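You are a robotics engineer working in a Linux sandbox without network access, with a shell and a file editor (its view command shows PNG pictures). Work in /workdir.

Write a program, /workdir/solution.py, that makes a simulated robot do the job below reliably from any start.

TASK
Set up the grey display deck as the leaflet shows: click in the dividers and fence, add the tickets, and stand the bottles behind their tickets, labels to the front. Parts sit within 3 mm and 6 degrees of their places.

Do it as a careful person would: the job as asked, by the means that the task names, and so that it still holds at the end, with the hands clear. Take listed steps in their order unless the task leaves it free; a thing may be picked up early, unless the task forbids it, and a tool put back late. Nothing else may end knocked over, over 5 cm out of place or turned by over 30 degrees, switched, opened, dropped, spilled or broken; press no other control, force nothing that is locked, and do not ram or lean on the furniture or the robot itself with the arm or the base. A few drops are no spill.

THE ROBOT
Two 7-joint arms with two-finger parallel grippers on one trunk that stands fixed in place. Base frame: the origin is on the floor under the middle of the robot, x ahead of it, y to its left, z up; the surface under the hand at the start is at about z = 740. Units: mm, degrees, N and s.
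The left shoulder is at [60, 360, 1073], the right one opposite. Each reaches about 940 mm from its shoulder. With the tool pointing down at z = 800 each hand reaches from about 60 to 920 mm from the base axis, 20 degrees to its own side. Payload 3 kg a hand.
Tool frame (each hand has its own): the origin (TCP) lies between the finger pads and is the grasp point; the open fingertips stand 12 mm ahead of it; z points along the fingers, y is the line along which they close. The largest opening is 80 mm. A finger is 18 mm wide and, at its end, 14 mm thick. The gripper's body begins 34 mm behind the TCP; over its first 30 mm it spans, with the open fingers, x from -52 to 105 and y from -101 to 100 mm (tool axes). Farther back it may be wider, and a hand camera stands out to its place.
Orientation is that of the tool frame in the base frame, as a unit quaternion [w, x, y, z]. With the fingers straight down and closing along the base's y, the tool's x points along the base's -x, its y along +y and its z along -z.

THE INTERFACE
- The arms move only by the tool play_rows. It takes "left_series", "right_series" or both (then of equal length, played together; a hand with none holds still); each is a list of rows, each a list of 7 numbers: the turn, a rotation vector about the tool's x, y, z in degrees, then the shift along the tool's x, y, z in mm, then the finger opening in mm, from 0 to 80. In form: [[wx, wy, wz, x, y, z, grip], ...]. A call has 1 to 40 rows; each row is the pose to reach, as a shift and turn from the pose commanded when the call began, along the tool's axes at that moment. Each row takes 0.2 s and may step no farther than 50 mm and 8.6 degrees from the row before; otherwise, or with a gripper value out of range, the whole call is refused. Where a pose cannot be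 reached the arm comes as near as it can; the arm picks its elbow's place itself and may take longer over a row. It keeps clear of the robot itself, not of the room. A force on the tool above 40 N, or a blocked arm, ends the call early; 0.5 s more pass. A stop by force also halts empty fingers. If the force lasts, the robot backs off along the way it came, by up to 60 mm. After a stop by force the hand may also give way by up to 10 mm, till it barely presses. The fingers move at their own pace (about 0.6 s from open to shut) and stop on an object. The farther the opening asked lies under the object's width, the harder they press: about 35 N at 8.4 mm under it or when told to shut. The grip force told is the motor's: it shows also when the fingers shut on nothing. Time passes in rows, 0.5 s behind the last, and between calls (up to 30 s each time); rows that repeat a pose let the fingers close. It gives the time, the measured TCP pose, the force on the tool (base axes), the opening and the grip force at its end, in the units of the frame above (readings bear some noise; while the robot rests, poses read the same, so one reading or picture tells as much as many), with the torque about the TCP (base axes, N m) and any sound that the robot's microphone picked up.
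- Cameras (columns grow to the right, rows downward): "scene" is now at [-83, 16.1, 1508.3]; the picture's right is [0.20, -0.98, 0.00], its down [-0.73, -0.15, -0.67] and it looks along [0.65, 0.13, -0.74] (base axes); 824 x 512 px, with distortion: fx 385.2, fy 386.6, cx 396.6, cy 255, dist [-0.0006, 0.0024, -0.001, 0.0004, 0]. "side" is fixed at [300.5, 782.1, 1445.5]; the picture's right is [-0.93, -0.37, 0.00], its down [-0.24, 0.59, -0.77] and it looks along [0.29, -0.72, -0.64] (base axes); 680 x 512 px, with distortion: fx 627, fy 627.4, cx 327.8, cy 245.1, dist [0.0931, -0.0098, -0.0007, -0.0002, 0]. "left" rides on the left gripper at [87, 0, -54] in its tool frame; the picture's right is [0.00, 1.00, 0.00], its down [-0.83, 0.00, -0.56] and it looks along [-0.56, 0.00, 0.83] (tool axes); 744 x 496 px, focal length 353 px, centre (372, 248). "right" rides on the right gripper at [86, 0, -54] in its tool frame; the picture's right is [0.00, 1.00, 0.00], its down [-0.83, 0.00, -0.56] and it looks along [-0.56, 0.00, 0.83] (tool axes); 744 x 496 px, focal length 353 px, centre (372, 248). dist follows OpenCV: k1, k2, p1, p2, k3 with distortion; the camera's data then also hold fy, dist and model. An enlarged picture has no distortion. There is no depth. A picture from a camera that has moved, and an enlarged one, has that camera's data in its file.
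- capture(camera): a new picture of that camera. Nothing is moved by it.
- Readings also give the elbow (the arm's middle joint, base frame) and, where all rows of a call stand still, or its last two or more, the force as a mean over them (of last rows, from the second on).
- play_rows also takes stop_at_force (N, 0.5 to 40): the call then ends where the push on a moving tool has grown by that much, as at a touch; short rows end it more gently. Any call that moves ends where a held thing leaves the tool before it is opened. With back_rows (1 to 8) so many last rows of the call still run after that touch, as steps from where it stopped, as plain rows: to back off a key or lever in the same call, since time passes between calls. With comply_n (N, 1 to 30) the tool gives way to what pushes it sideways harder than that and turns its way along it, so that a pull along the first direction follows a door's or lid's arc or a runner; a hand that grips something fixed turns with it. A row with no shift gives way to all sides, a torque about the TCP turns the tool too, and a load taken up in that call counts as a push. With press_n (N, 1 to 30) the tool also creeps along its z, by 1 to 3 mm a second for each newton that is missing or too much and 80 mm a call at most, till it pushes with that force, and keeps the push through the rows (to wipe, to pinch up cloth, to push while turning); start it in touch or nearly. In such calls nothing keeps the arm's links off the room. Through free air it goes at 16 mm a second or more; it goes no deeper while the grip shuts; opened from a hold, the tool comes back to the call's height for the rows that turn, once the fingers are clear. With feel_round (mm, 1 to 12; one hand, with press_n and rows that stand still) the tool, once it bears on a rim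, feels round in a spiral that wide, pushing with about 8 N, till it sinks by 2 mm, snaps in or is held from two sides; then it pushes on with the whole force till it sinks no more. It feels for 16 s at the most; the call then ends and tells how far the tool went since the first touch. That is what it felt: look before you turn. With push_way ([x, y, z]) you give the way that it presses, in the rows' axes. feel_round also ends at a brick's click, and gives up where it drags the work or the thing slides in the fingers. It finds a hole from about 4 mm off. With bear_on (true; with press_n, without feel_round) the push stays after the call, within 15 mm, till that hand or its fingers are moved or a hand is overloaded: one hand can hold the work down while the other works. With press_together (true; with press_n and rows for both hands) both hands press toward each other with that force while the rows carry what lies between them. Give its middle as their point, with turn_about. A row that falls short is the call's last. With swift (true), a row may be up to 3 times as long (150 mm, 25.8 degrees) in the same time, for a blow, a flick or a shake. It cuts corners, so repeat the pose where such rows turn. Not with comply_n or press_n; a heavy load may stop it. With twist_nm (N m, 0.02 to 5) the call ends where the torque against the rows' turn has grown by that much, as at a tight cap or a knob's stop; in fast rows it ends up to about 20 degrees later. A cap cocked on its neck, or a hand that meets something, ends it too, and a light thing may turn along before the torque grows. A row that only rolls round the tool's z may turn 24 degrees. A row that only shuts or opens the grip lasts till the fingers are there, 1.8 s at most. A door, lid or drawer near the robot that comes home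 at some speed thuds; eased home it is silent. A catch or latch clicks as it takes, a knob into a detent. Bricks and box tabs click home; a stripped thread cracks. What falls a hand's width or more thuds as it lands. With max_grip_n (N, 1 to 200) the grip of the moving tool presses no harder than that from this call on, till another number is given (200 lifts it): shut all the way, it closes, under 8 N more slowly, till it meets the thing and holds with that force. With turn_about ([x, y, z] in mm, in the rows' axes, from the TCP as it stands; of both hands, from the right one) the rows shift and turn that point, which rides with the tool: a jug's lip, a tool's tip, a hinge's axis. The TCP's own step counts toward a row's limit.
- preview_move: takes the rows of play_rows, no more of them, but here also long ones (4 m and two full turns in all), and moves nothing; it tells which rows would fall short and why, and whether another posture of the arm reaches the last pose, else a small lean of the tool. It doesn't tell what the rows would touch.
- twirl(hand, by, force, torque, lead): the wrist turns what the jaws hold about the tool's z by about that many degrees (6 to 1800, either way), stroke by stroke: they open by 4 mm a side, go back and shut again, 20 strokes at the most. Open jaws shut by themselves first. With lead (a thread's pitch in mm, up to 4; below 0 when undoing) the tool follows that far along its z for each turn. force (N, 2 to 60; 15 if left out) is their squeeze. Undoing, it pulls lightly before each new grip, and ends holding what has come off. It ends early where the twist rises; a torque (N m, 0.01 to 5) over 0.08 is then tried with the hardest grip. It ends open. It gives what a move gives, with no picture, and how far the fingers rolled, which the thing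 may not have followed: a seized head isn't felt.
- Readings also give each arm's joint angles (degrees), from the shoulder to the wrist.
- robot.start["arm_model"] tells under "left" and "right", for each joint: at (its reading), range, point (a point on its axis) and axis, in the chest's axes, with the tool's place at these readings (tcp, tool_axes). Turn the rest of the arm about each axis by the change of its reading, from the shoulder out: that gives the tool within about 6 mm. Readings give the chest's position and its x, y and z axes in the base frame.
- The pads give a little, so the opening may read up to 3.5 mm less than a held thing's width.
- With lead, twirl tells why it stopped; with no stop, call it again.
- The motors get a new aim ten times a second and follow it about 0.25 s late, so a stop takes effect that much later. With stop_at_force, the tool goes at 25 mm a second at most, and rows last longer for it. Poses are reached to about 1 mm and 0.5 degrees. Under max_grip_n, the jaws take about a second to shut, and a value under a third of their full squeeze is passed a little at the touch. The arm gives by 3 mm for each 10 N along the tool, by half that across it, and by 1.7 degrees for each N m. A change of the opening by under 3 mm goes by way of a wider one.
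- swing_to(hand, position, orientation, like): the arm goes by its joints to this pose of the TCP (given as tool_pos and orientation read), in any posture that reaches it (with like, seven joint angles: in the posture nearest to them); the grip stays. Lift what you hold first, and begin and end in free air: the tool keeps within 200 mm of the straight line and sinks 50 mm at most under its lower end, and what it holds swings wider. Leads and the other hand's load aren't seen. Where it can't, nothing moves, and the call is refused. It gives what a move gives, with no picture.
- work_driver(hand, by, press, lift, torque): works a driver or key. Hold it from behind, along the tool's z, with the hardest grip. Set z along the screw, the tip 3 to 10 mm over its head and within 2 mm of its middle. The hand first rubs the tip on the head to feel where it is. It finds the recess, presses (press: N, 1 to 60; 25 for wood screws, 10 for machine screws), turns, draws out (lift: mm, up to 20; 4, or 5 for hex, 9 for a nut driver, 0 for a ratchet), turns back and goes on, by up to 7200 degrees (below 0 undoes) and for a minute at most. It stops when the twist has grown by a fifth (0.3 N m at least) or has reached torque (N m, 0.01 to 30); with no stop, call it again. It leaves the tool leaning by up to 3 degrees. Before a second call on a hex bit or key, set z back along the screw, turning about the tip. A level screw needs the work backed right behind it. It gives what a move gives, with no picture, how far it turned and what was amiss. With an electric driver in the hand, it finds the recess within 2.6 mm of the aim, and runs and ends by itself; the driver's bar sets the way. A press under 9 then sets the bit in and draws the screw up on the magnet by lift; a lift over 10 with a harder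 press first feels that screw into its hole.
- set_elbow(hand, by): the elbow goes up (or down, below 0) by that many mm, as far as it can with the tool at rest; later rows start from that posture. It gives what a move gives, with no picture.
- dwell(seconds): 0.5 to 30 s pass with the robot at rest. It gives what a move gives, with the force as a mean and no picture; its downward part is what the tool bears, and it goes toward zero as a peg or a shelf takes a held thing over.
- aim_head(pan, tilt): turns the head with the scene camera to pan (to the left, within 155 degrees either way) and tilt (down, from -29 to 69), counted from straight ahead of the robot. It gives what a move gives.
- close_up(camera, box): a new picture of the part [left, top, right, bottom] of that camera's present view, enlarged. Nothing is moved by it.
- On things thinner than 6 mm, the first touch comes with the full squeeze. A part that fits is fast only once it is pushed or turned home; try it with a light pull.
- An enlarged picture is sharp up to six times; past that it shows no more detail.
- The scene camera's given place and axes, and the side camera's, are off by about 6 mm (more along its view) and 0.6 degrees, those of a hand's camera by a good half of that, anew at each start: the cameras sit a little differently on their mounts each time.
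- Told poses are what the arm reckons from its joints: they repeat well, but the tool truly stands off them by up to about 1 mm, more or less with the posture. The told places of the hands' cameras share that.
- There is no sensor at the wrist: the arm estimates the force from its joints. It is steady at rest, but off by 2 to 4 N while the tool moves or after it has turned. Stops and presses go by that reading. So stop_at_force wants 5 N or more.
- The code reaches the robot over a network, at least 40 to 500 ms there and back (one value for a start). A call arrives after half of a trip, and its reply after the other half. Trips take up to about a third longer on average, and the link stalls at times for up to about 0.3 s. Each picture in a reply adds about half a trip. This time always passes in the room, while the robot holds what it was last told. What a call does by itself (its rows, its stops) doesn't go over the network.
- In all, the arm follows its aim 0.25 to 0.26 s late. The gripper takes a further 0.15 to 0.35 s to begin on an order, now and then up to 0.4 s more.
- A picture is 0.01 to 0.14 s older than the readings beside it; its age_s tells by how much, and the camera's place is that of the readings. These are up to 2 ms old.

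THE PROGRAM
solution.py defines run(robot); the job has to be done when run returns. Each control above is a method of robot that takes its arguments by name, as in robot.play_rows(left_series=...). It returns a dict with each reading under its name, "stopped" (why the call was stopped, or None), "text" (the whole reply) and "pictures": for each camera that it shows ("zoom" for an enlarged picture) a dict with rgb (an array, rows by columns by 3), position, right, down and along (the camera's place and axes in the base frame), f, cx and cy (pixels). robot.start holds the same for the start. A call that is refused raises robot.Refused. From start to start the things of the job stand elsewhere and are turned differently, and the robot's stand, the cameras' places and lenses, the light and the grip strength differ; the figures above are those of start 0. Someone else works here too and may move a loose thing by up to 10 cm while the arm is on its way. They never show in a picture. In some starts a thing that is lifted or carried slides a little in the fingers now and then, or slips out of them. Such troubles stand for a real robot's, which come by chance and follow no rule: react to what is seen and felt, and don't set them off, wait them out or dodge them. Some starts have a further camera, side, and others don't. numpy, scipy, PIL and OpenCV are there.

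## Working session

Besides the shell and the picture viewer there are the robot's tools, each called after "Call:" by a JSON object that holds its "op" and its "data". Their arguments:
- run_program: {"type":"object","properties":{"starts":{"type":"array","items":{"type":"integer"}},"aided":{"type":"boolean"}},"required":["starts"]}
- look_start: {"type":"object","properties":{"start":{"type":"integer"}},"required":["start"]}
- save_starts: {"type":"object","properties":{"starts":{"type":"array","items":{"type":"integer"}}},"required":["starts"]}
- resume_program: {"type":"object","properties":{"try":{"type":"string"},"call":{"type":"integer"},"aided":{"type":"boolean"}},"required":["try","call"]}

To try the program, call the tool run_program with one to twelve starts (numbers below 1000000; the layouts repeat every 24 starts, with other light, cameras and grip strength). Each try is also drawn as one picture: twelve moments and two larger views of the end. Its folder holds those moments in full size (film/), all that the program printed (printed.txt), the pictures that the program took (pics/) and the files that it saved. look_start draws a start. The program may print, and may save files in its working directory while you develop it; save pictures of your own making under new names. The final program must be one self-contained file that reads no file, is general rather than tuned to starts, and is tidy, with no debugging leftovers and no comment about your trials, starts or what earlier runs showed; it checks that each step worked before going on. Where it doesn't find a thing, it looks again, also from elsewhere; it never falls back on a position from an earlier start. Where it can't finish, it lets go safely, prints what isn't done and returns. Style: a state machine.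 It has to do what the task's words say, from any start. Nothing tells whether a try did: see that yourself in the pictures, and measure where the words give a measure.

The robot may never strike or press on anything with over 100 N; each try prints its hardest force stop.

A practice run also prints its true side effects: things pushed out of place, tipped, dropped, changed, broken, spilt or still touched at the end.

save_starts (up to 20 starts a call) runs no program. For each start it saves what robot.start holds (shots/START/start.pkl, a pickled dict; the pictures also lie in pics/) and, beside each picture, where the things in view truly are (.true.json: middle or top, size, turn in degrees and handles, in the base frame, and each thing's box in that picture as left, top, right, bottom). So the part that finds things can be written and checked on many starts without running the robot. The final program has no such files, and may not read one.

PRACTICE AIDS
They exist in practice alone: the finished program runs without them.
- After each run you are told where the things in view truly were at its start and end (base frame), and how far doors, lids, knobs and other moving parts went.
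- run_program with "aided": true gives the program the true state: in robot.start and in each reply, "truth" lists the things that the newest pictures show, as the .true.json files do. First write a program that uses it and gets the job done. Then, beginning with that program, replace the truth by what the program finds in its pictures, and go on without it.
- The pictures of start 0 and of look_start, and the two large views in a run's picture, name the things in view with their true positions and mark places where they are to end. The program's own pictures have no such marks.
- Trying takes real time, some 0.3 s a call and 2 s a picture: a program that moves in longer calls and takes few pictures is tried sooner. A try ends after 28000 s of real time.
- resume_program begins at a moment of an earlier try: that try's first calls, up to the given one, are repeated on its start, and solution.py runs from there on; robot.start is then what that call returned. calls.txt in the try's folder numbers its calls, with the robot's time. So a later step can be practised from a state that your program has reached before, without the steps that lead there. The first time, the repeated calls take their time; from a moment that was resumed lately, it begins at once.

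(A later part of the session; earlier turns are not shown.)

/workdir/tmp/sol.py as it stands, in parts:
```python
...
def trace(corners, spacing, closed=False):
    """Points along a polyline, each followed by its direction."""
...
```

Call:
{"op": "run_program", "data": {"starts": [4,5,6,7,8,9,10,11,12,13,14,15], "aided": true}}

```text
start 4: the program crashed; ended at 8 s after 3 calls; force stops 0; side effects: none; picture: runs/015_start4/film.png
truly, at the start (base frame, mm): pine price ticket middle [523.0, 74.0, 759.0], turned -61.0 degrees; small pine disinfectant bottle middle [621.0, 220.0, 762.0], turned -92.0 degrees; small pine disinfectant bottle middle [622.0, 414.0, 763.0], turned -91.0 degrees; whitener price ticket middle [557.0, -51.0, 759.0], turned -93.0 degrees; small fabric whitener bottle middle [592.0, 325.0, 762.0], turned -85.0 degrees; small fabric whitener bottle middle [454.0, -65.0, 762.0], turned -160.0 degrees; rose price ticket middle [534.0, 146.0, 759.0], turned -151.0 degrees; small rose floor cleaner bottle middle [843.0, 371.0, 763.0], turned 171.0 degrees; small rose floor cleaner bottle middle [757.0, 242.0, 811.0], turned 43.0 degrees; lane divider middle [645.0, -114.0, 769.0], turned -99.0 degrees; lane divider middle [601.0, -169.0, 769.0], turned -76.0 degrees; front fence middle [704.0, -264.0, 756.0], turned -27.0 degrees
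truly, at the end (base frame, mm): pine price ticket middle [523.0, 74.0, 759.0], turned -61.0 degrees; small pine disinfectant bottle middle [621.0, 220.0, 762.0], turned -92.0 degrees; small pine disinfectant bottle middle [622.0, 414.0, 763.0], turned -91.0 degrees; whitener price ticket middle [557.0, -51.0, 759.0], turned -93.0 degrees; small fabric whitener bottle middle [592.0, 325.0, 762.0], turned -85.0 degrees; small fabric whitener bottle middle [454.0, -65.0, 762.0], turned -160.0 degrees; rose price ticket middle [534.0, 146.0, 759.0], turned -151.0 degrees; small rose floor cleaner bottle middle [843.0, 371.0, 763.0], turned 171.0 degrees; small rose floor cleaner bottle middle [757.0, 242.0, 811.0], turned 43.0 degrees; lane divider middle [645.0, -114.0, 769.0], turned -99.0 degrees; lane divider middle [601.0, -169.0, 769.0], turned -76.0 degrees; front fence middle [704.0, -264.0, 756.0], turned -27.0 degrees; offer peg middle [560.0, 558.0, 752.0], turned 90.0 degrees; drink mix name block middle [560.0, 645.0, 756.0], turned -85.0 degrees; offer peg middle [620.0, 558.0, 752.0], turned 90.0 degrees
Traceback (most recent call last):
  File "solution.py", line 2025, in run
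    job.run(job.find_deck)
    ~~~~~~~^^^^^^^^^^^^^^^
  File "solution.py", line 1473, in run
    state = state()
  File "solution.py", line 1499, in find_deck
    world, views = self.world, [self.head.look()]
                                ~~~~~~~~~~~~~~^^
  File "solution.py", line 775, in look
    self.lens = View(self.link("capture", camera=self.name)["pictures"][self.name], self.mount, blockers)
                     ~~~~~~~~~^^^^^^^^^^^^^^^^^^^^^^^^^^^^^
  File "solution.py", line 760, in __call__
    reply = getattr(self.robot, control)(**arguments)
  File "solution.py", line 1925, in call
    self.truth = [t for t in getattr(self, "truth", []) if self.t - t["t"] < 1.5] + [dict(t, t=self.t) for t in r["truth"]]
                             ~~~~~~~^^^^^^^^^^^^^^^^^^^
TypeError: 'function' object is not iterable

start 5: the program crashed; ended at 8 s after 3 calls; force stops 0; side effects: none; picture: runs/015_start5/film.png
truly, at the start (base frame, mm): pine price ticket middle [572.0, 95.0, 759.0], turned -37.0 degrees; small pine disinfectant bottle middle [634.0, 285.0, 762.0], turned -92.0 degrees; small pine disinfectant bottle middle [696.0, 470.0, 763.0], turned -81.0 degrees; whitener price ticket middle [656.0, -86.0, 759.0], turned -77.0 degrees; small fabric whitener bottle middle [676.0, 363.0, 762.0], turned -91.0 degrees; small fabric whitener bottle middle [557.0, -141.0, 762.0], turned 158.0 degrees; rose price ticket middle [570.0, 176.0, 759.0], turned 20.0 degrees; small rose floor cleaner bottle middle [897.0, 426.0, 763.0], turned -159.0 degrees; small rose floor cleaner bottle middle [802.0, 293.0, 811.0], turned 41.0 degrees; lane divider middle [768.0, -68.0, 769.0], turned -79.0 degrees; lane divider middle [752.0, -118.0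, 769.0], turned -88.0 degrees; front fence middle [828.0, -199.0, 756.0], turned -7.0 degrees
truly, at the end (base frame, mm): pine price ticket middle [572.0, 95.0, 759.0], turned -37.0 degrees; small pine disinfectant bottle middle [634.0, 285.0, 762.0], turned -92.0 degrees; small pine disinfectant bottle middle [696.0, 470.0, 763.0], turned -81.0 degrees; whitener price ticket middle [656.0, -86.0, 759.0], turned -77.0 degrees; small fabric whitener bottle middle [676.0, 363.0, 762.0], turned -91.0 degrees; small fabric whitener bottle middle [557.0, -141.0, 762.0], turned 158.0 degrees; rose price ticket middle [570.0, 176.0, 759.0], turned 20.0 degrees; small rose floor cleaner bottle middle [897.0, 426.0, 763.0], turned -159.0 degrees; small rose floor cleaner bottle middle [802.0, 293.0, 811.0], turned 41.0 degrees; lane divider middle [768.0, -68.0, 769.0], turned -79.0 degrees; lane divider middle [752.0, -118.0, 769.0], turned -88.0 degrees; front fence middle [828.0, -199.0, 756.0], turned -7.0 degrees; offer peg middle [610.0, 608.0, 752.0], turned 90.0 degrees
Traceback (most recent call last):
  File "solution.py", line 2025, in run
    job.run(job.find_deck)
    ~~~~~~~^^^^^^^^^^^^^^^
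  File "solution.py", line 1473, in run
    state = state()
  File "solution.py", line 1499, in find_deck
    world, views = self.world, [self.head.look()]
                                ~~~~~~~~~~~~~~^^
  File "solution.py", line 775, in look
    self.lens = View(self.link("capture", camera=self.name)["pictures"][self.name], self.mount, blockers)
                     ~~~~~~~~~^^^^^^^^^^^^^^^^^^^^^^^^^^^^^
  File "solution.py", line 760, in __call__
    reply = getattr(self.robot, control)(**arguments)
  File "solution.py", line 1925, in call
    self.truth = [t for t in getattr(self, "truth", []) if self.t - t["t"] < 1.5] + [dict(t, t=self.t) for t in r["truth"]]
                             ~~~~~~~^^^^^^^^^^^^^^^^^^^
TypeError: 'function' object is not iterable

start 6: the program crashed; ended at 7 s after 3 calls; force stops 0; side effects: none; picture: runs/015_start6/film.png
truly, at the start (base frame, mm): pine price ticket middle [565.0, 93.0, 759.0], turned -117.0 degrees; small pine disinfectant bottle middle [681.0, 293.0, 762.0], turned -89.0 degrees; small pine disinfectant bottle middle [683.0, 446.0, 763.0], turned -89.0 degrees; whitener price ticket middle [563.0, -5.0, 759.0], turned -81.0 degrees; small fabric whitener bottle middle [675.0, 364.0, 762.0], turned -91.0 degrees; small fabric whitener bottle middle [564.0, -147.0, 762.0], turned -179.0 degrees; rose price ticket middle [514.0, 100.0, 759.0], turned -66.0 degrees; small rose floor cleaner bottle middle [825.0, 419.0, 763.0], turned -172.0 degrees; small rose floor cleaner bottle middle [807.0, 286.0, 811.0], turned 45.0 degrees; lane divider middle [732.0, -61.0, 769.0], turned -91.0 degrees; lane divider middle [779.0, -123.0, 769.0], turned -73.0 degrees; front fence middle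 [841.0, -201.0, 756.0], turned 12.0 degrees
truly, at the end (base frame, mm): pine price ticket middle [565.0, 93.0, 759.0], turned -117.0 degrees; small pine disinfectant bottle middle [681.0, 293.0, 762.0], turned -89.0 degrees; small pine disinfectant bottle middle [683.0, 446.0, 763.0], turned -89.0 degrees; whitener price ticket middle [563.0, -5.0, 759.0], turned -81.0 degrees; small fabric whitener bottle middle [675.0, 364.0, 762.0], turned -91.0 degrees; small fabric whitener bottle middle [564.0, -147.0, 762.0], turned -179.0 degrees; rose price ticket middle [514.0, 100.0, 759.0], turned -66.0 degrees; small rose floor cleaner bottle middle [825.0, 419.0, 763.0], turned -172.0 degrees; small rose floor cleaner bottle middle [807.0, 286.0, 811.0], turned 45.0 degrees; lane divider middle [732.0, -61.0, 769.0], turned -91.0 degrees; lane divider middle [779.0, -123.0, 769.0], turned -73.0 degrees; front fence middle [841.0, -201.0, 756.0], turned 12.0 degrees; offer peg middle [610.0, 608.0, 752.0], turned 90.0 degrees
Traceback (most recent call last):
  File "solution.py", line 2025, in run
    job.run(job.find_deck)
    ~~~~~~~^^^^^^^^^^^^^^^
  File "solution.py", line 1473, in run
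    state = state()
  File "solution.py", line 1499, in find_deck
    world, views = self.world, [self.head.look()]
                                ~~~~~~~~~~~~~~^^
  File "solution.py", line 775, in look
    self.lens = View(self.link("capture", camera=self.name)["pictures"][self.name], self.mount, blockers)
                     ~~~~~~~~~^^^^^^^^^^^^^^^^^^^^^^^^^^^^^
  File "solution.py", line 760, in __call__
    reply = getattr(self.robot, control)(**arguments)
  File "solution.py", line 1925, in call
    self.truth = [t for t in getattr(self, "truth", []) if self.t - t["t"] < 1.5] + [dict(t, t=self.t) for t in r["truth"]]
                             ~~~~~~~^^^^^^^^^^^^^^^^^^^
TypeError: 'function' object is not iterable

start 7: the program crashed; ended at 7 s after 3 calls; force stops 0; side effects: none; picture: runs/015_start7/film.png
truly, at the start (base frame, mm): pine price ticket middle [559.0, 40.0, 759.0], turned -72.0 degrees; small pine disinfectant bottle middle [681.0, 293.0, 762.0], turned -89.0 degrees; small pine disinfectant bottle middle [655.0, 450.0, 763.0], turned -97.0 degrees; whitener price ticket middle [600.0, 80.0, 759.0], turned -81.0 degrees; small fabric whitener bottle middle [675.0, 364.0, 762.0], turned -91.0 degrees; small fabric whitener bottle middle [546.0, -117.0, 762.0], turned 162.0 degrees; rose price ticket middle [555.0, 170.0, 759.0], turned 140.0 degrees; small rose floor cleaner bottle middle [893.0, 424.0, 763.0], turned -156.0 degrees; small rose floor cleaner bottle middle [803.0, 283.0, 811.0], turned 44.0 degrees; lane divider middle [776.0, -72.0, 769.0], turned -102.0 degrees; lane divider middle [722.0, -115.0, 769.0], turned -92.0 degrees; front fence middle [762.0, -189.0, 756.0], turned 20.0 degrees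; thumb nut middle [730.0, 543.0, 747.0], turned 90.0 degrees; offer peg middle [610.0, 608.0, 752.0], turned 90.0 degrees; offer peg middle [670.0, 608.0, 752.0], turned 90.0 degrees
truly, at the end (base frame, mm): pine price ticket middle [559.0, 40.0, 759.0], turned -72.0 degrees; small pine disinfectant bottle middle [681.0, 293.0, 762.0], turned -89.0 degrees; small pine disinfectant bottle middle [655.0, 450.0, 763.0], turned -97.0 degrees; whitener price ticket middle [600.0, 80.0, 759.0], turned -81.0 degrees; small fabric whitener bottle middle [675.0, 364.0, 762.0], turned -91.0 degrees; small fabric whitener bottle middle [546.0, -117.0, 762.0], turned 162.0 degrees; rose price ticket middle [555.0, 170.0, 759.0], turned 140.0 degrees; small rose floor cleaner bottle middle [893.0, 424.0, 763.0], turned -156.0 degrees; small rose floor cleaner bottle middle [803.0, 283.0, 811.0], turned 44.0 degrees; lane divider middle [776.0, -72.0, 769.0], turned -102.0 degrees; lane divider middle [722.0, -115.0, 769.0], turned -92.0 degrees; front fence middle [762.0, -189.0, 756.0], turned 20.0 degrees; offer peg middle [610.0, 608.0, 752.0], turned 90.0 degrees
Traceback (most recent call last):
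  File "solution.py", line 2025, in run
    job.run(job.find_deck)
    ~~~~~~~^^^^^^^^^^^^^^^
  File "solution.py", line 1473, in run
    state = state()
  File "solution.py", line 1499, in find_deck
    world, views = self.world, [self.head.look()]
                                ~~~~~~~~~~~~~~^^
  File "solution.py", line 775, in look
    self.lens = View(self.link("capture", camera=self.name)["pictures"][self.name], self.mount, blockers)
                     ~~~~~~~~~^^^^^^^^^^^^^^^^^^^^^^^^^^^^^
  File "solution.py", line 760, in __call__
    reply = getattr(self.robot, control)(**arguments)
  File "solution.py", line 1925, in call
    self.truth = [t for t in getattr(self, "truth", []) if self.t - t["t"] < 1.5] + [dict(t, t=self.t) for t in r["truth"]]
                             ~~~~~~~^^^^^^^^^^^^^^^^^^^
TypeError: 'function' object is not iterable

start 8: the program crashed; ended at 7 s after 3 calls; force stops 0; side effects: none; picture: runs/015_start8/film.png
truly, at the start (base frame, mm): pine price ticket middle [592.0, 86.0, 759.0], turned -67.0 degrees; small pine disinfectant bottle middle [668.0, 234.0, 762.0], turned -86.0 degrees; small pine disinfectant bottle middle [656.0, 413.0, 763.0], turned -105.0 degrees; whitener price ticket middle [583.0, -68.0, 759.0], turned -74.0 degrees; small fabric whitener bottle middle [676.0, 314.0, 762.0], turned -91.0 degrees; small fabric whitener bottle middle [490.0, -64.0, 762.0], turned 148.0 degrees; rose price ticket middle [617.0, 157.0, 759.0], turned 125.0 degrees; small rose floor cleaner bottle middle [807.0, 385.0, 763.0], turned 170.0 degrees; small rose floor cleaner bottle middle [801.0, 226.0, 811.0], turned 49.0 degrees; lane divider middle [696.0, -109.0, 769.0], turned -111.0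 degrees; lane divider middle [778.0, -161.0, 769.0], turned -88.0 degrees; front fence middle [763.0, -224.0, 756.0], turned 9.0 degrees; offer peg middle [610.0, 558.0, 752.0], turned 90.0 degrees; thumb nut middle [730.0, 493.0, 747.0], turned 90.0 degrees; offer peg middle [670.0, 558.0, 752.0], turned 90.0 degrees
truly, at the end (base frame, mm): pine price ticket middle [592.0, 86.0, 759.0], turned -67.0 degrees; small pine disinfectant bottle middle [668.0, 234.0, 762.0], turned -86.0 degrees; small pine disinfectant bottle middle [656.0, 413.0, 763.0], turned -105.0 degrees; whitener price ticket middle [583.0, -68.0, 759.0], turned -74.0 degrees; small fabric whitener bottle middle [676.0, 314.0, 762.0], turned -91.0 degrees; small fabric whitener bottle middle [490.0, -64.0, 762.0], turned 148.0 degrees; rose price ticket middle [617.0, 157.0, 759.0], turned 125.0 degrees; small rose floor cleaner bottle middle [807.0, 385.0, 763.0], turned 170.0 degrees; small rose floor cleaner bottle middle [801.0, 226.0, 811.0], turned 49.0 degrees; lane divider middle [696.0, -109.0, 769.0], turned -111.0 degrees; lane divider middle [778.0, -161.0, 769.0], turned -88.0 degrees; front fence middle [763.0, -224.0, 756.0], turned 9.0 degrees; offer peg middle [610.0, 558.0, 752.0], turned 90.0 degrees; drink mix name block middle [610.0, 645.0, 756.0], turned -85.0 degrees
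Traceback (most recent call last):
  File "solution.py", line 2025, in run
    job.run(job.find_deck)
    ~~~~~~~^^^^^^^^^^^^^^^
  File "solution.py", line 1473, in run
    state = state()
  File "solution.py", line 1499, in find_deck
    world, views = self.world, [self.head.look()]
                                ~~~~~~~~~~~~~~^^
  File "solution.py", line 775, in look
    self.lens = View(self.link("capture", camera=self.name)["pictures"][self.name], self.mount, blockers)
                     ~~~~~~~~~^^^^^^^^^^^^^^^^^^^^^^^^^^^^^
  File "solution.py", line 760, in __call__
    reply = getattr(self.robot, control)(**arguments)
  File "solution.py", line 1925, in call
    self.truth = [t for t in getattr(self, "truth", []) if self.t - t["t"] < 1.5] + [dict(t, t=self.t) for t in r["truth"]]
                             ~~~~~~~^^^^^^^^^^^^^^^^^^^
TypeError: 'function' object is not iterable

start 9: the program crashed; ended at 7 s after 3 calls; force stops 0; side effects: none; picture: runs/015_start9/film.png
truly, at the start (base frame, mm): pine price ticket middle [546.0, 42.0, 759.0], turned -98.0 degrees; small pine disinfectant bottle middle [625.0, 236.0, 762.0], turned -94.0 degrees; small pine disinfectant bottle middle [586.0, 417.0, 763.0], turned -88.0 degrees; whitener price ticket middle [560.0, -19.0, 759.0], turned 149.0 degrees; small fabric whitener bottle middle [636.0, 325.0, 762.0], turned -84.0 degrees; small fabric whitener bottle middle [490.0, -144.0, 762.0], turned 151.0 degrees; rose price ticket middle [563.0, 137.0, 759.0], turned 136.0 degrees; small rose floor cleaner bottle middle [832.0, 358.0, 763.0], turned 178.0 degrees; small rose floor cleaner bottle middle [755.0, 235.0, 811.0], turned 40.0 degrees; lane divider middle [677.0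, -113.0, 769.0], turned -90.0 degrees; lane divider middle [690.0, -171.0, 769.0], turned -109.0 degrees; front fence middle [610.0, -253.0, 756.0], turned -2.0 degrees; thumb nut middle [680.0, 493.0, 747.0], turned 90.0 degrees
truly, at the end (base frame, mm): pine price ticket middle [546.0, 42.0, 759.0], turned -98.0 degrees; small pine disinfectant bottle middle [625.0, 236.0, 762.0], turned -94.0 degrees; small pine disinfectant bottle middle [586.0, 417.0, 763.0], turned -88.0 degrees; whitener price ticket middle [560.0, -19.0, 759.0], turned 149.0 degrees; small fabric whitener bottle middle [636.0, 325.0, 762.0], turned -84.0 degrees; small fabric whitener bottle middle [490.0, -144.0, 762.0], turned 151.0 degrees; rose price ticket middle [563.0, 137.0, 759.0], turned 136.0 degrees; small rose floor cleaner bottle middle [832.0, 358.0, 763.0], turned 178.0 degrees; small rose floor cleaner bottle middle [755.0, 235.0, 811.0], turned 40.0 degrees; lane divider middle [677.0, -113.0, 769.0], turned -90.0 degrees; lane divider middle [690.0, -171.0, 769.0], turned -109.0 degrees; front fence middle [610.0, -253.0, 756.0], turned -2.0 degrees; offer peg middle [560.0, 558.0, 752.0], turned 90.0 degrees; drink mix name block middle [560.0, 645.0, 756.0], turned -85.0 degrees; offer peg middle [620.0, 558.0, 752.0], turned 90.0 degrees
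Traceback (most recent call last):
  File "solution.py", line 2025, in run
    job.run(job.find_deck)
    ~~~~~~~^^^^^^^^^^^^^^^
  File "solution.py", line 1473, in run
    state = state()
  File "solution.py", line 1499, in find_deck
    world, views = self.world, [self.head.look()]
                                ~~~~~~~~~~~~~~^^
  File "solution.py", line 775, in look
    self.lens = View(self.link("capture", camera=self.name)["pictures"][self.name], self.mount, blockers)
                     ~~~~~~~~~^^^^^^^^^^^^^^^^^^^^^^^^^^^^^
  File "solution.py", line 760, in __call__
    reply = getattr(self.robot, control)(**arguments)
  File "solution.py", line 1925, in call
    self.truth = [t for t in getattr(self, "truth", []) if self.t - t["t"] < 1.5] + [dict(t, t=self.t) for t in r["truth"]]
                             ~~~~~~~^^^^^^^^^^^^^^^^^^^
TypeError: 'function' object is not iterable

start 10: the program crashed; ended at 7 s after 3 calls; force stops 0; side effects: none; picture: runs/015_start10/film.png
truly, at the start (base frame, mm): pine price ticket middle [590.0, -76.0, 759.0], turned -65.0 degrees; small pine disinfectant bottle middle [681.0, 143.0, 762.0], turned -89.0 degrees; small pine disinfectant bottle middle [668.0, 315.0, 763.0], turned -92.0 degrees; whitener price ticket middle [595.0, -149.0, 759.0], turned -104.0 degrees; small fabric whitener bottle middle [682.0, 222.0, 762.0], turned -97.0 degrees; small fabric whitener bottle middle [511.0, -159.0, 762.0], turned -174.0 degrees; rose price ticket middle [554.0, 1.0, 759.0], turned -161.0 degrees; small rose floor cleaner bottle middle [900.0, 261.0, 763.0], turned 169.0 degrees; small rose floor cleaner bottle middle [806.0, 151.0, 811.0], turned 42.0 degrees; lane divider middle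 [689.0, -218.0, 769.0], turned -114.0 degrees; lane divider middle [751.0, -287.0, 769.0], turned -91.0 degrees; front fence middle [703.0, -321.0, 756.0], turned 3.0 degrees
truly, at the end (base frame, mm): pine price ticket middle [590.0, -76.0, 759.0], turned -65.0 degrees; small pine disinfectant bottle middle [681.0, 143.0, 762.0], turned -89.0 degrees; small pine disinfectant bottle middle [668.0, 315.0, 763.0], turned -92.0 degrees; whitener price ticket middle [595.0, -149.0, 759.0], turned -104.0 degrees; small fabric whitener bottle middle [682.0, 222.0, 762.0], turned -97.0 degrees; small fabric whitener bottle middle [511.0, -159.0, 762.0], turned -174.0 degrees; rose price ticket middle [554.0, 1.0, 759.0], turned -161.0 degrees; small rose floor cleaner bottle middle [900.0, 261.0, 763.0], turned 169.0 degrees; small rose floor cleaner bottle middle [806.0, 151.0, 811.0], turned 42.0 degrees; lane divider middle [689.0, -218.0, 769.0], turned -114.0 degrees; lane divider middle [751.0, -287.0, 769.0], turned -91.0 degrees; front fence middle [703.0, -321.0, 756.0], turned 3.0 degrees; drink mix name block middle [610.0, 545.0, 756.0], turned -85.0 degrees; offer peg middle [610.0, 458.0, 752.0], turned 90.0 degrees
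Traceback (most recent call last):
  File "solution.py", line 2025, in run
    job.run(job.find_deck)
    ~~~~~~~^^^^^^^^^^^^^^^
  File "solution.py", line 1473, in run
    state = state()
  File "solution.py", line 1499, in find_deck
    world, views = self.world, [self.head.look()]
                                ~~~~~~~~~~~~~~^^
  File "solution.py", line 775, in look
    self.lens = View(self.link("capture", camera=self.name)["pictures"][self.name], self.mount, blockers)
                     ~~~~~~~~~^^^^^^^^^^^^^^^^^^^^^^^^^^^^^
  File "solution.py", line 760, in __call__
    reply = getattr(self.robot, control)(**arguments)
  File "solution.py", line 1925, in call
    self.truth = [t for t in getattr(self, "truth", []) if self.t - t["t"] < 1.5] + [dict(t, t=self.t) for t in r["truth"]]
                             ~~~~~~~^^^^^^^^^^^^^^^^^^^
TypeError: 'function' object is not iterable

start 11: the program crashed; ended at 7 s after 3 calls; force stops 0; side effects: none; picture: runs/015_start11/film.png
truly, at the start (base frame, mm): pine price ticket middle [524.0, 136.0, 759.0], turned -95.0 degrees; small pine disinfectant bottle middle [570.0, 279.0, 762.0], turned -95.0 degrees; small pine disinfectant bottle middle [620.0, 458.0, 763.0], turned -89.0 degrees; whitener price ticket middle [539.0, 27.0, 759.0], turned -34.0 degrees; small fabric whitener bottle middle [619.0, 368.0, 762.0], turned -90.0 degrees; small fabric whitener bottle middle [461.0, -41.0, 762.0], turned -177.0 degrees; rose price ticket middle [480.0, 191.0, 759.0], turned 0.0 degrees; small rose floor cleaner bottle middle [845.0, 425.0, 763.0], turned -156.0 degrees; small rose floor cleaner bottle middle [719.0, 286.0, 811.0], turned 55.0 degrees; lane divider middle [647.0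, -69.0, 769.0], turned -116.0 degrees; lane divider middle [737.0, -136.0, 769.0], turned -92.0 degrees; front fence middle [738.0, -208.0, 756.0], turned -26.0 degrees; offer peg middle [560.0, 608.0, 752.0], turned 90.0 degrees
truly, at the end (base frame, mm): pine price ticket middle [524.0, 136.0, 759.0], turned -95.0 degrees; small pine disinfectant bottle middle [570.0, 279.0, 762.0], turned -95.0 degrees; small pine disinfectant bottle middle [620.0, 458.0, 763.0], turned -89.0 degrees; whitener price ticket middle [539.0, 27.0, 759.0], turned -34.0 degrees; small fabric whitener bottle middle [619.0, 368.0, 762.0], turned -90.0 degrees; small fabric whitener bottle middle [461.0, -41.0, 762.0], turned -177.0 degrees; rose price ticket middle [480.0, 191.0, 759.0], turned 0.0 degrees; small rose floor cleaner bottle middle [845.0, 425.0, 763.0], turned -156.0 degrees; small rose floor cleaner bottle middle [719.0, 286.0, 811.0], turned 55.0 degrees; lane divider middle [647.0, -69.0, 769.0], turned -116.0 degrees; lane divider middle [737.0, -136.0, 769.0], turned -92.0 degrees; front fence middle [738.0, -208.0, 756.0], turned -26.0 degrees; offer peg middle [560.0, 608.0, 752.0], turned 90.0 degrees; drink mix name block middle [560.0, 695.0, 756.0], turned -85.0 degrees; offer peg middle [620.0, 608.0, 752.0], turned 90.0 degrees
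Traceback (most recent call last):
  File "solution.py", line 2025, in run
    job.run(job.find_deck)
    ~~~~~~~^^^^^^^^^^^^^^^
  File "solution.py", line 1473, in run
    state = state()
  File "solution.py", line 1499, in find_deck
    world, views = self.world, [self.head.look()]
                                ~~~~~~~~~~~~~~^^
  File "solution.py", line 775, in look
    self.lens = View(self.link("capture", camera=self.name)["pictures"][self.name], self.mount, blockers)
                     ~~~~~~~~~^^^^^^^^^^^^^^^^^^^^^^^^^^^^^
  File "solution.py", line 760, in __call__
    reply = getattr(self.robot, control)(**arguments)
  File "solution.py", line 1925, in call
    self.truth = [t for t in getattr(self, "truth", []) if self.t - t["t"] < 1.5] + [dict(t, t=self.t) for t in r["truth"]]
                             ~~~~~~~^^^^^^^^^^^^^^^^^^^
TypeError: 'function' object is not iterable

start 12: the program crashed; ended at 8 s after 3 calls; force stops 0; side effects: none; picture: runs/015_start12/film.png
truly, at the start (base frame, mm): pine price ticket middle [522.0, 9.0, 759.0], turned -63.0 degrees; small pine disinfectant bottle middle [601.0, 184.0, 762.0], turned -84.0 degrees; small pine disinfectant bottle middle [620.0, 351.0, 763.0], turned -97.0 degrees; whitener price ticket middle [563.0, -114.0, 759.0], turned -150.0 degrees; small fabric whitener bottle middle [626.0, 263.0, 762.0], turned -91.0 degrees; small fabric whitener bottle middle [448.0, -127.0, 762.0], turned -164.0 degrees; rose price ticket middle [510.0, 99.0, 759.0], turned -80.0 degrees; small rose floor cleaner bottle middle [857.0, 316.0, 763.0], turned 157.0 degrees; small rose floor cleaner bottle middle [755.0, 185.0, 811.0], turned 40.0 degrees; lane divider middle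 [721.0, -169.0, 769.0], turned -85.0 degrees; lane divider middle [624.0, -238.0, 769.0], turned -92.0 degrees; front fence middle [769.0, -302.0, 756.0], turned 6.0 degrees
truly, at the end (base frame, mm): pine price ticket middle [522.0, 9.0, 759.0], turned -63.0 degrees; small pine disinfectant bottle middle [601.0, 184.0, 762.0], turned -84.0 degrees; small pine disinfectant bottle middle [620.0, 351.0, 763.0], turned -97.0 degrees; whitener price ticket middle [563.0, -114.0, 759.0], turned -150.0 degrees; small fabric whitener bottle middle [626.0, 263.0, 762.0], turned -91.0 degrees; small fabric whitener bottle middle [448.0, -127.0, 762.0], turned -164.0 degrees; rose price ticket middle [510.0, 99.0, 759.0], turned -80.0 degrees; small rose floor cleaner bottle middle [857.0, 316.0, 763.0], turned 157.0 degrees; small rose floor cleaner bottle middle [755.0, 185.0, 811.0], turned 40.0 degrees; lane divider middle [721.0, -169.0, 769.0], turned -85.0 degrees; lane divider middle [624.0, -238.0, 769.0], turned -92.0 degrees; front fence middle [769.0, -302.0, 756.0], turned 6.0 degrees; offer peg middle [560.0, 508.0, 752.0], turned 90.0 degrees; drink mix name block middle [560.0, 595.0, 756.0], turned -85.0 degrees; offer peg middle [620.0, 508.0, 752.0], turned 90.0 degrees; pine name block middle [632.0, 595.0, 756.0], turned -88.0 degrees
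Traceback (most recent call last):
  File "solution.py", line 2025, in run
    job.run(job.find_deck)
    ~~~~~~~^^^^^^^^^^^^^^^
  File "solution.py", line 1473, in run
    state = state()
  File "solution.py", line 1499, in find_deck
    world, views = self.world, [self.head.look()]
                                ~~~~~~~~~~~~~~^^
  File "solution.py", line 775, in look
    self.lens = View(self.link("capture", camera=self.name)["pictures"][self.name], self.mount, blockers)
                     ~~~~~~~~~^^^^^^^^^^^^^^^^^^^^^^^^^^^^^
  File "solution.py", line 760, in __call__
    reply = getattr(self.robot, control)(**arguments)
  File "solution.py", line 1925, in call
    self.truth = [t for t in getattr(self, "truth", []) if self.t - t["t"] < 1.5] + [dict(t, t=self.t) for t in r["truth"]]
                             ~~~~~~~^^^^^^^^^^^^^^^^^^^
TypeError: 'function' object is not iterable

start 13: the program crashed; ended at 8 s after 3 calls; force stops 0; side effects: none; picture: runs/015_start13/film.png
truly, at the start (base frame, mm): pine price ticket middle [569.0, 82.0, 759.0], turned -77.0 degrees; small pine disinfectant bottle middle [681.0, 193.0, 762.0], turned -89.0 degrees; small pine disinfectant bottle middle [669.0, 380.0, 763.0], turned -87.0 degrees; whitener price ticket middle [545.0, -46.0, 759.0], turned 26.0 degrees; small fabric whitener bottle middle [670.0, 276.0, 762.0], turned -95.0 degrees; small fabric whitener bottle middle [487.0, -166.0, 762.0], turned 156.0 degrees; rose price ticket middle [535.0, 13.0, 759.0], turned 75.0 degrees; small rose floor cleaner bottle middle [820.0, 309.0, 763.0], turned 174.0 degrees; small rose floor cleaner bottle middle [805.0, 185.0, 811.0], turned 40.0 degrees; lane divider middle [760.0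, -157.0, 769.0], turned -92.0 degrees; lane divider middle [620.0, -193.0, 769.0], turned -119.0 degrees; front fence middle [728.0, -267.0, 756.0], turned 3.0 degrees
truly, at the end (base frame, mm): pine price ticket middle [569.0, 82.0, 759.0], turned -77.0 degrees; small pine disinfectant bottle middle [681.0, 193.0, 762.0], turned -89.0 degrees; small pine disinfectant bottle middle [669.0, 380.0, 763.0], turned -87.0 degrees; whitener price ticket middle [545.0, -46.0, 759.0], turned 26.0 degrees; small fabric whitener bottle middle [670.0, 276.0, 762.0], turned -95.0 degrees; small fabric whitener bottle middle [487.0, -166.0, 762.0], turned 156.0 degrees; rose price ticket middle [535.0, 13.0, 759.0], turned 75.0 degrees; small rose floor cleaner bottle middle [820.0, 309.0, 763.0], turned 174.0 degrees; small rose floor cleaner bottle middle [805.0, 185.0, 811.0], turned 40.0 degrees; lane divider middle [760.0, -157.0, 769.0], turned -92.0 degrees; lane divider middle [620.0, -193.0, 769.0], turned -119.0 degrees; front fence middle [728.0, -267.0, 756.0], turned 3.0 degrees; offer peg middle [610.0, 508.0, 752.0], turned 90.0 degrees; drink mix name block middle [610.0, 595.0, 756.0], turned -85.0 degrees
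Traceback (most recent call last):
  File "solution.py", line 2025, in run
    job.run(job.find_deck)
    ~~~~~~~^^^^^^^^^^^^^^^
  File "solution.py", line 1473, in run
    state = state()
  File "solution.py", line 1499, in find_deck
    world, views = self.world, [self.head.look()]
                                ~~~~~~~~~~~~~~^^
  File "solution.py", line 775, in look
    self.lens = View(self.link("capture", camera=self.name)["pictures"][self.name], self.mount, blockers)
                     ~~~~~~~~~^^^^^^^^^^^^^^^^^^^^^^^^^^^^^
  File "solution.py", line 760, in __call__
    reply = getattr(self.robot, control)(**arguments)
  File "solution.py", line 1925, in call
    self.truth = [t for t in getattr(self, "truth", []) if self.t - t["t"] < 1.5] + [dict(t, t=self.t) for t in r["truth"]]
                             ~~~~~~~^^^^^^^^^^^^^^^^^^^
TypeError: 'function' object is not iterable

start 14: the program crashed; ended at 7 s after 3 calls; force stops 0; side effects: none; picture: runs/015_start14/film.png
truly, at the start (base frame, mm): pine price ticket middle [591.0, 60.0, 759.0], turned 35.0 degrees; small pine disinfectant bottle middle [726.0, 231.0, 762.0], turned -88.0 degrees; small pine disinfectant bottle middle [739.0, 422.0, 763.0], turned -84.0 degrees; whitener price ticket middle [630.0, 111.0, 759.0], turned -164.0 degrees; small fabric whitener bottle middle [639.0, 331.0, 762.0], turned -92.0 degrees; small fabric whitener bottle middle [611.0, -175.0, 762.0], turned -171.0 degrees; rose price ticket middle [636.0, 152.0, 759.0], turned -172.0 degrees; small rose floor cleaner bottle middle [885.0, 386.0, 763.0], turned 172.0 degrees; small rose floor cleaner bottle middle [851.0, 249.0, 811.0], turned 41.0 degrees; lane divider middle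 [805.0, -114.0, 769.0], turned -85.0 degrees; lane divider middle [805.0, -183.0, 769.0], turned -106.0 degrees; front fence middle [853.0, -264.0, 756.0], turned -22.0 degrees
truly, at the end (base frame, mm): pine price ticket middle [591.0, 60.0, 759.0], turned 35.0 degrees; small pine disinfectant bottle middle [726.0, 231.0, 762.0], turned -88.0 degrees; small pine disinfectant bottle middle [739.0, 422.0, 763.0], turned -84.0 degrees; whitener price ticket middle [630.0, 111.0, 759.0], turned -164.0 degrees; small fabric whitener bottle middle [639.0, 331.0, 762.0], turned -92.0 degrees; small fabric whitener bottle middle [611.0, -175.0, 762.0], turned -171.0 degrees; rose price ticket middle [636.0, 152.0, 759.0], turned -172.0 degrees; small rose floor cleaner bottle middle [885.0, 386.0, 763.0], turned 172.0 degrees; small rose floor cleaner bottle middle [851.0, 249.0, 811.0], turned 41.0 degrees; lane divider middle [805.0, -114.0, 769.0], turned -85.0 degrees; lane divider middle [805.0, -183.0, 769.0], turned -106.0 degrees; front fence middle [853.0, -264.0, 756.0], turned -22.0 degrees
Traceback (most recent call last):
  File "solution.py", line 2025, in run
    job.run(job.find_deck)
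    ~~~~~~~^^^^^^^^^^^^^^^
  File "solution.py", line 1473, in run
    state = state()
  File "solution.py", line 1499, in find_deck
    world, views = self.world, [self.head.look()]
                                ~~~~~~~~~~~~~~^^
  File "solution.py", line 775, in look
    self.lens = View(self.link("capture", camera=self.name)["pictures"][self.name], self.mount, blockers)
                     ~~~~~~~~~^^^^^^^^^^^^^^^^^^^^^^^^^^^^^
  File "solution.py", line 760, in __call__
    reply = getattr(self.robot, control)(**arguments)
  File "solution.py", line 1925, in call
    self.truth = [t for t in getattr(self, "truth", []) if self.t - t["t"] < 1.5] + [dict(t, t=self.t) for t in r["truth"]]
                             ~~~~~~~^^^^^^^^^^^^^^^^^^^
TypeError: 'function' object is not iterable

start 15: the program crashed; ended at 8 s after 3 calls; force stops 0; side effects: none; picture: runs/015_start15/film.png
truly, at the start (base frame, mm): pine price ticket middle [554.0, 48.0, 759.0], turned -71.0 degrees; small pine disinfectant bottle middle [614.0, 240.0, 762.0], turned -94.0 degrees; small pine disinfectant bottle middle [548.0, 412.0, 763.0], turned -107.0 degrees; whitener price ticket middle [559.0, -102.0, 759.0], turned -101.0 degrees; small fabric whitener bottle middle [626.0, 314.0, 762.0], turned -91.0 degrees; small fabric whitener bottle middle [461.0, -56.0, 762.0], turned 149.0 degrees; rose price ticket middle [516.0, 90.0, 759.0], turned -89.0 degrees; small rose floor cleaner bottle middle [805.0, 369.0, 763.0], turned -174.0 degrees; small rose floor cleaner bottle middle [755.0, 235.0, 811.0], turned 40.0 degrees; lane divider middle [691.0, -123.0, 769.0], turned -111.0 degrees; lane divider middle [722.0, -188.0, 769.0], turned -95.0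 degrees; front fence middle [763.0, -253.0, 756.0], turned -19.0 degrees
truly, at the end (base frame, mm): pine price ticket middle [554.0, 48.0, 759.0], turned -71.0 degrees; small pine disinfectant bottle middle [614.0, 240.0, 762.0], turned -94.0 degrees; small pine disinfectant bottle middle [548.0, 412.0, 763.0], turned -107.0 degrees; whitener price ticket middle [559.0, -102.0, 759.0], turned -101.0 degrees; small fabric whitener bottle middle [626.0, 314.0, 762.0], turned -91.0 degrees; small fabric whitener bottle middle [461.0, -56.0, 762.0], turned 149.0 degrees; rose price ticket middle [516.0, 90.0, 759.0], turned -89.0 degrees; small rose floor cleaner bottle middle [805.0, 369.0, 763.0], turned -174.0 degrees; small rose floor cleaner bottle middle [755.0, 235.0, 811.0], turned 40.0 degrees; lane divider middle [691.0, -123.0, 769.0], turned -111.0 degrees; lane divider middle [722.0, -188.0, 769.0], turned -95.0 degrees; front fence middle [763.0, -253.0, 756.0], turned -19.0 degrees; offer peg middle [560.0, 558.0, 752.0], turned 90.0 degrees; drink mix name block middle [560.0, 645.0, 756.0], turned -85.0 degrees; offer peg middle [620.0, 558.0, 752.0], turned 90.0 degrees
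Traceback (most recent call last):
  File "solution.py", line 2025, in run
    job.run(job.find_deck)
    ~~~~~~~^^^^^^^^^^^^^^^
  File "solution.py", line 1473, in run
    state = state()
  File "solution.py", line 1499, in find_deck
    world, views = self.world, [self.head.look()]
                                ~~~~~~~~~~~~~~^^
  File "solution.py", line 775, in look
    self.lens = View(self.link("capture", camera=self.name)["pictures"][self.name], self.mount, blockers)
                     ~~~~~~~~~^^^^^^^^^^^^^^^^^^^^^^^^^^^^^
  File "solution.py", line 760, in __call__
    reply = getattr(self.robot, control)(**arguments)
  File "solution.py", line 1925, in call
    self.truth = [t for t in getattr(self, "truth", []) if self.t - t["t"] < 1.5] + [dict(t, t=self.t) for t in r["truth"]]
                             ~~~~~~~^^^^^^^^^^^^^^^^^^^
TypeError: 'function' object is not iterable
```

```bash
cd /workdir; cat > tmp/sum.sh <<'EOF'
#!/bin/bash
# sum.sh RUNPREFIX : troubles per run
for r in $(ls -d /workdir/runs/$1_* | sort -V); do echo "=== $(basename $r): moves $(grep -c '==' $r/log.txt) $(tail -1 $r/log.txt | cut -d' ' -f2-)"; awk '/==/{last=$0; sub(/ cost.*/,"",last); sub(/.*== /,"",last)} /^[0-9]+ [0-9]+s [a-z_]+: /{print "   " substr($0,1,130) "  <" last ">"}' $r/log.txt; grep -h "leant\|Traceback" $r/trace.txt $r/printed.txt | cut -c1-200; done
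EOF
chmod +x tmp/sum.sh; tmp/sum.sh 015
```

```text
=== 015_start4: moves 0 7s END real 5 s cpu 1 s
Traceback (most recent call last):
=== 015_start5: moves 0 7s END real 5 s cpu 1 s
Traceback (most recent call last):
=== 015_start6: moves 0 7s END real 4 s cpu 1 s
Traceback (most recent call last):
=== 015_start7: moves 0 7s END real 4 s cpu 1 s
Traceback (most recent call last):
=== 015_start8: moves 0 7s END real 5 s cpu 1 s
Traceback (most recent call last):
=== 015_start9: moves 0 6s END real 4 s cpu 1 s
Traceback (most recent call last):
=== 015_start10: moves 0 7s END real 5 s cpu 1 s
Traceback (most recent call last):
=== 015_start11: moves 0 7s END real 4 s cpu 1 s
Traceback (most recent call last):
=== 015_start12: moves 0 7s END real 5 s cpu 1 s
Traceback (most recent call last):
=== 015_start13: moves 0 7s END real 5 s cpu 1 s
Traceback (most recent call last):
=== 015_start14: moves 0 6s END real 4 s cpu 1 s
Traceback (most recent call last):
=== 015_start15: moves 0 7s END real 5 s cpu 1 s
Traceback (most recent call last):
```

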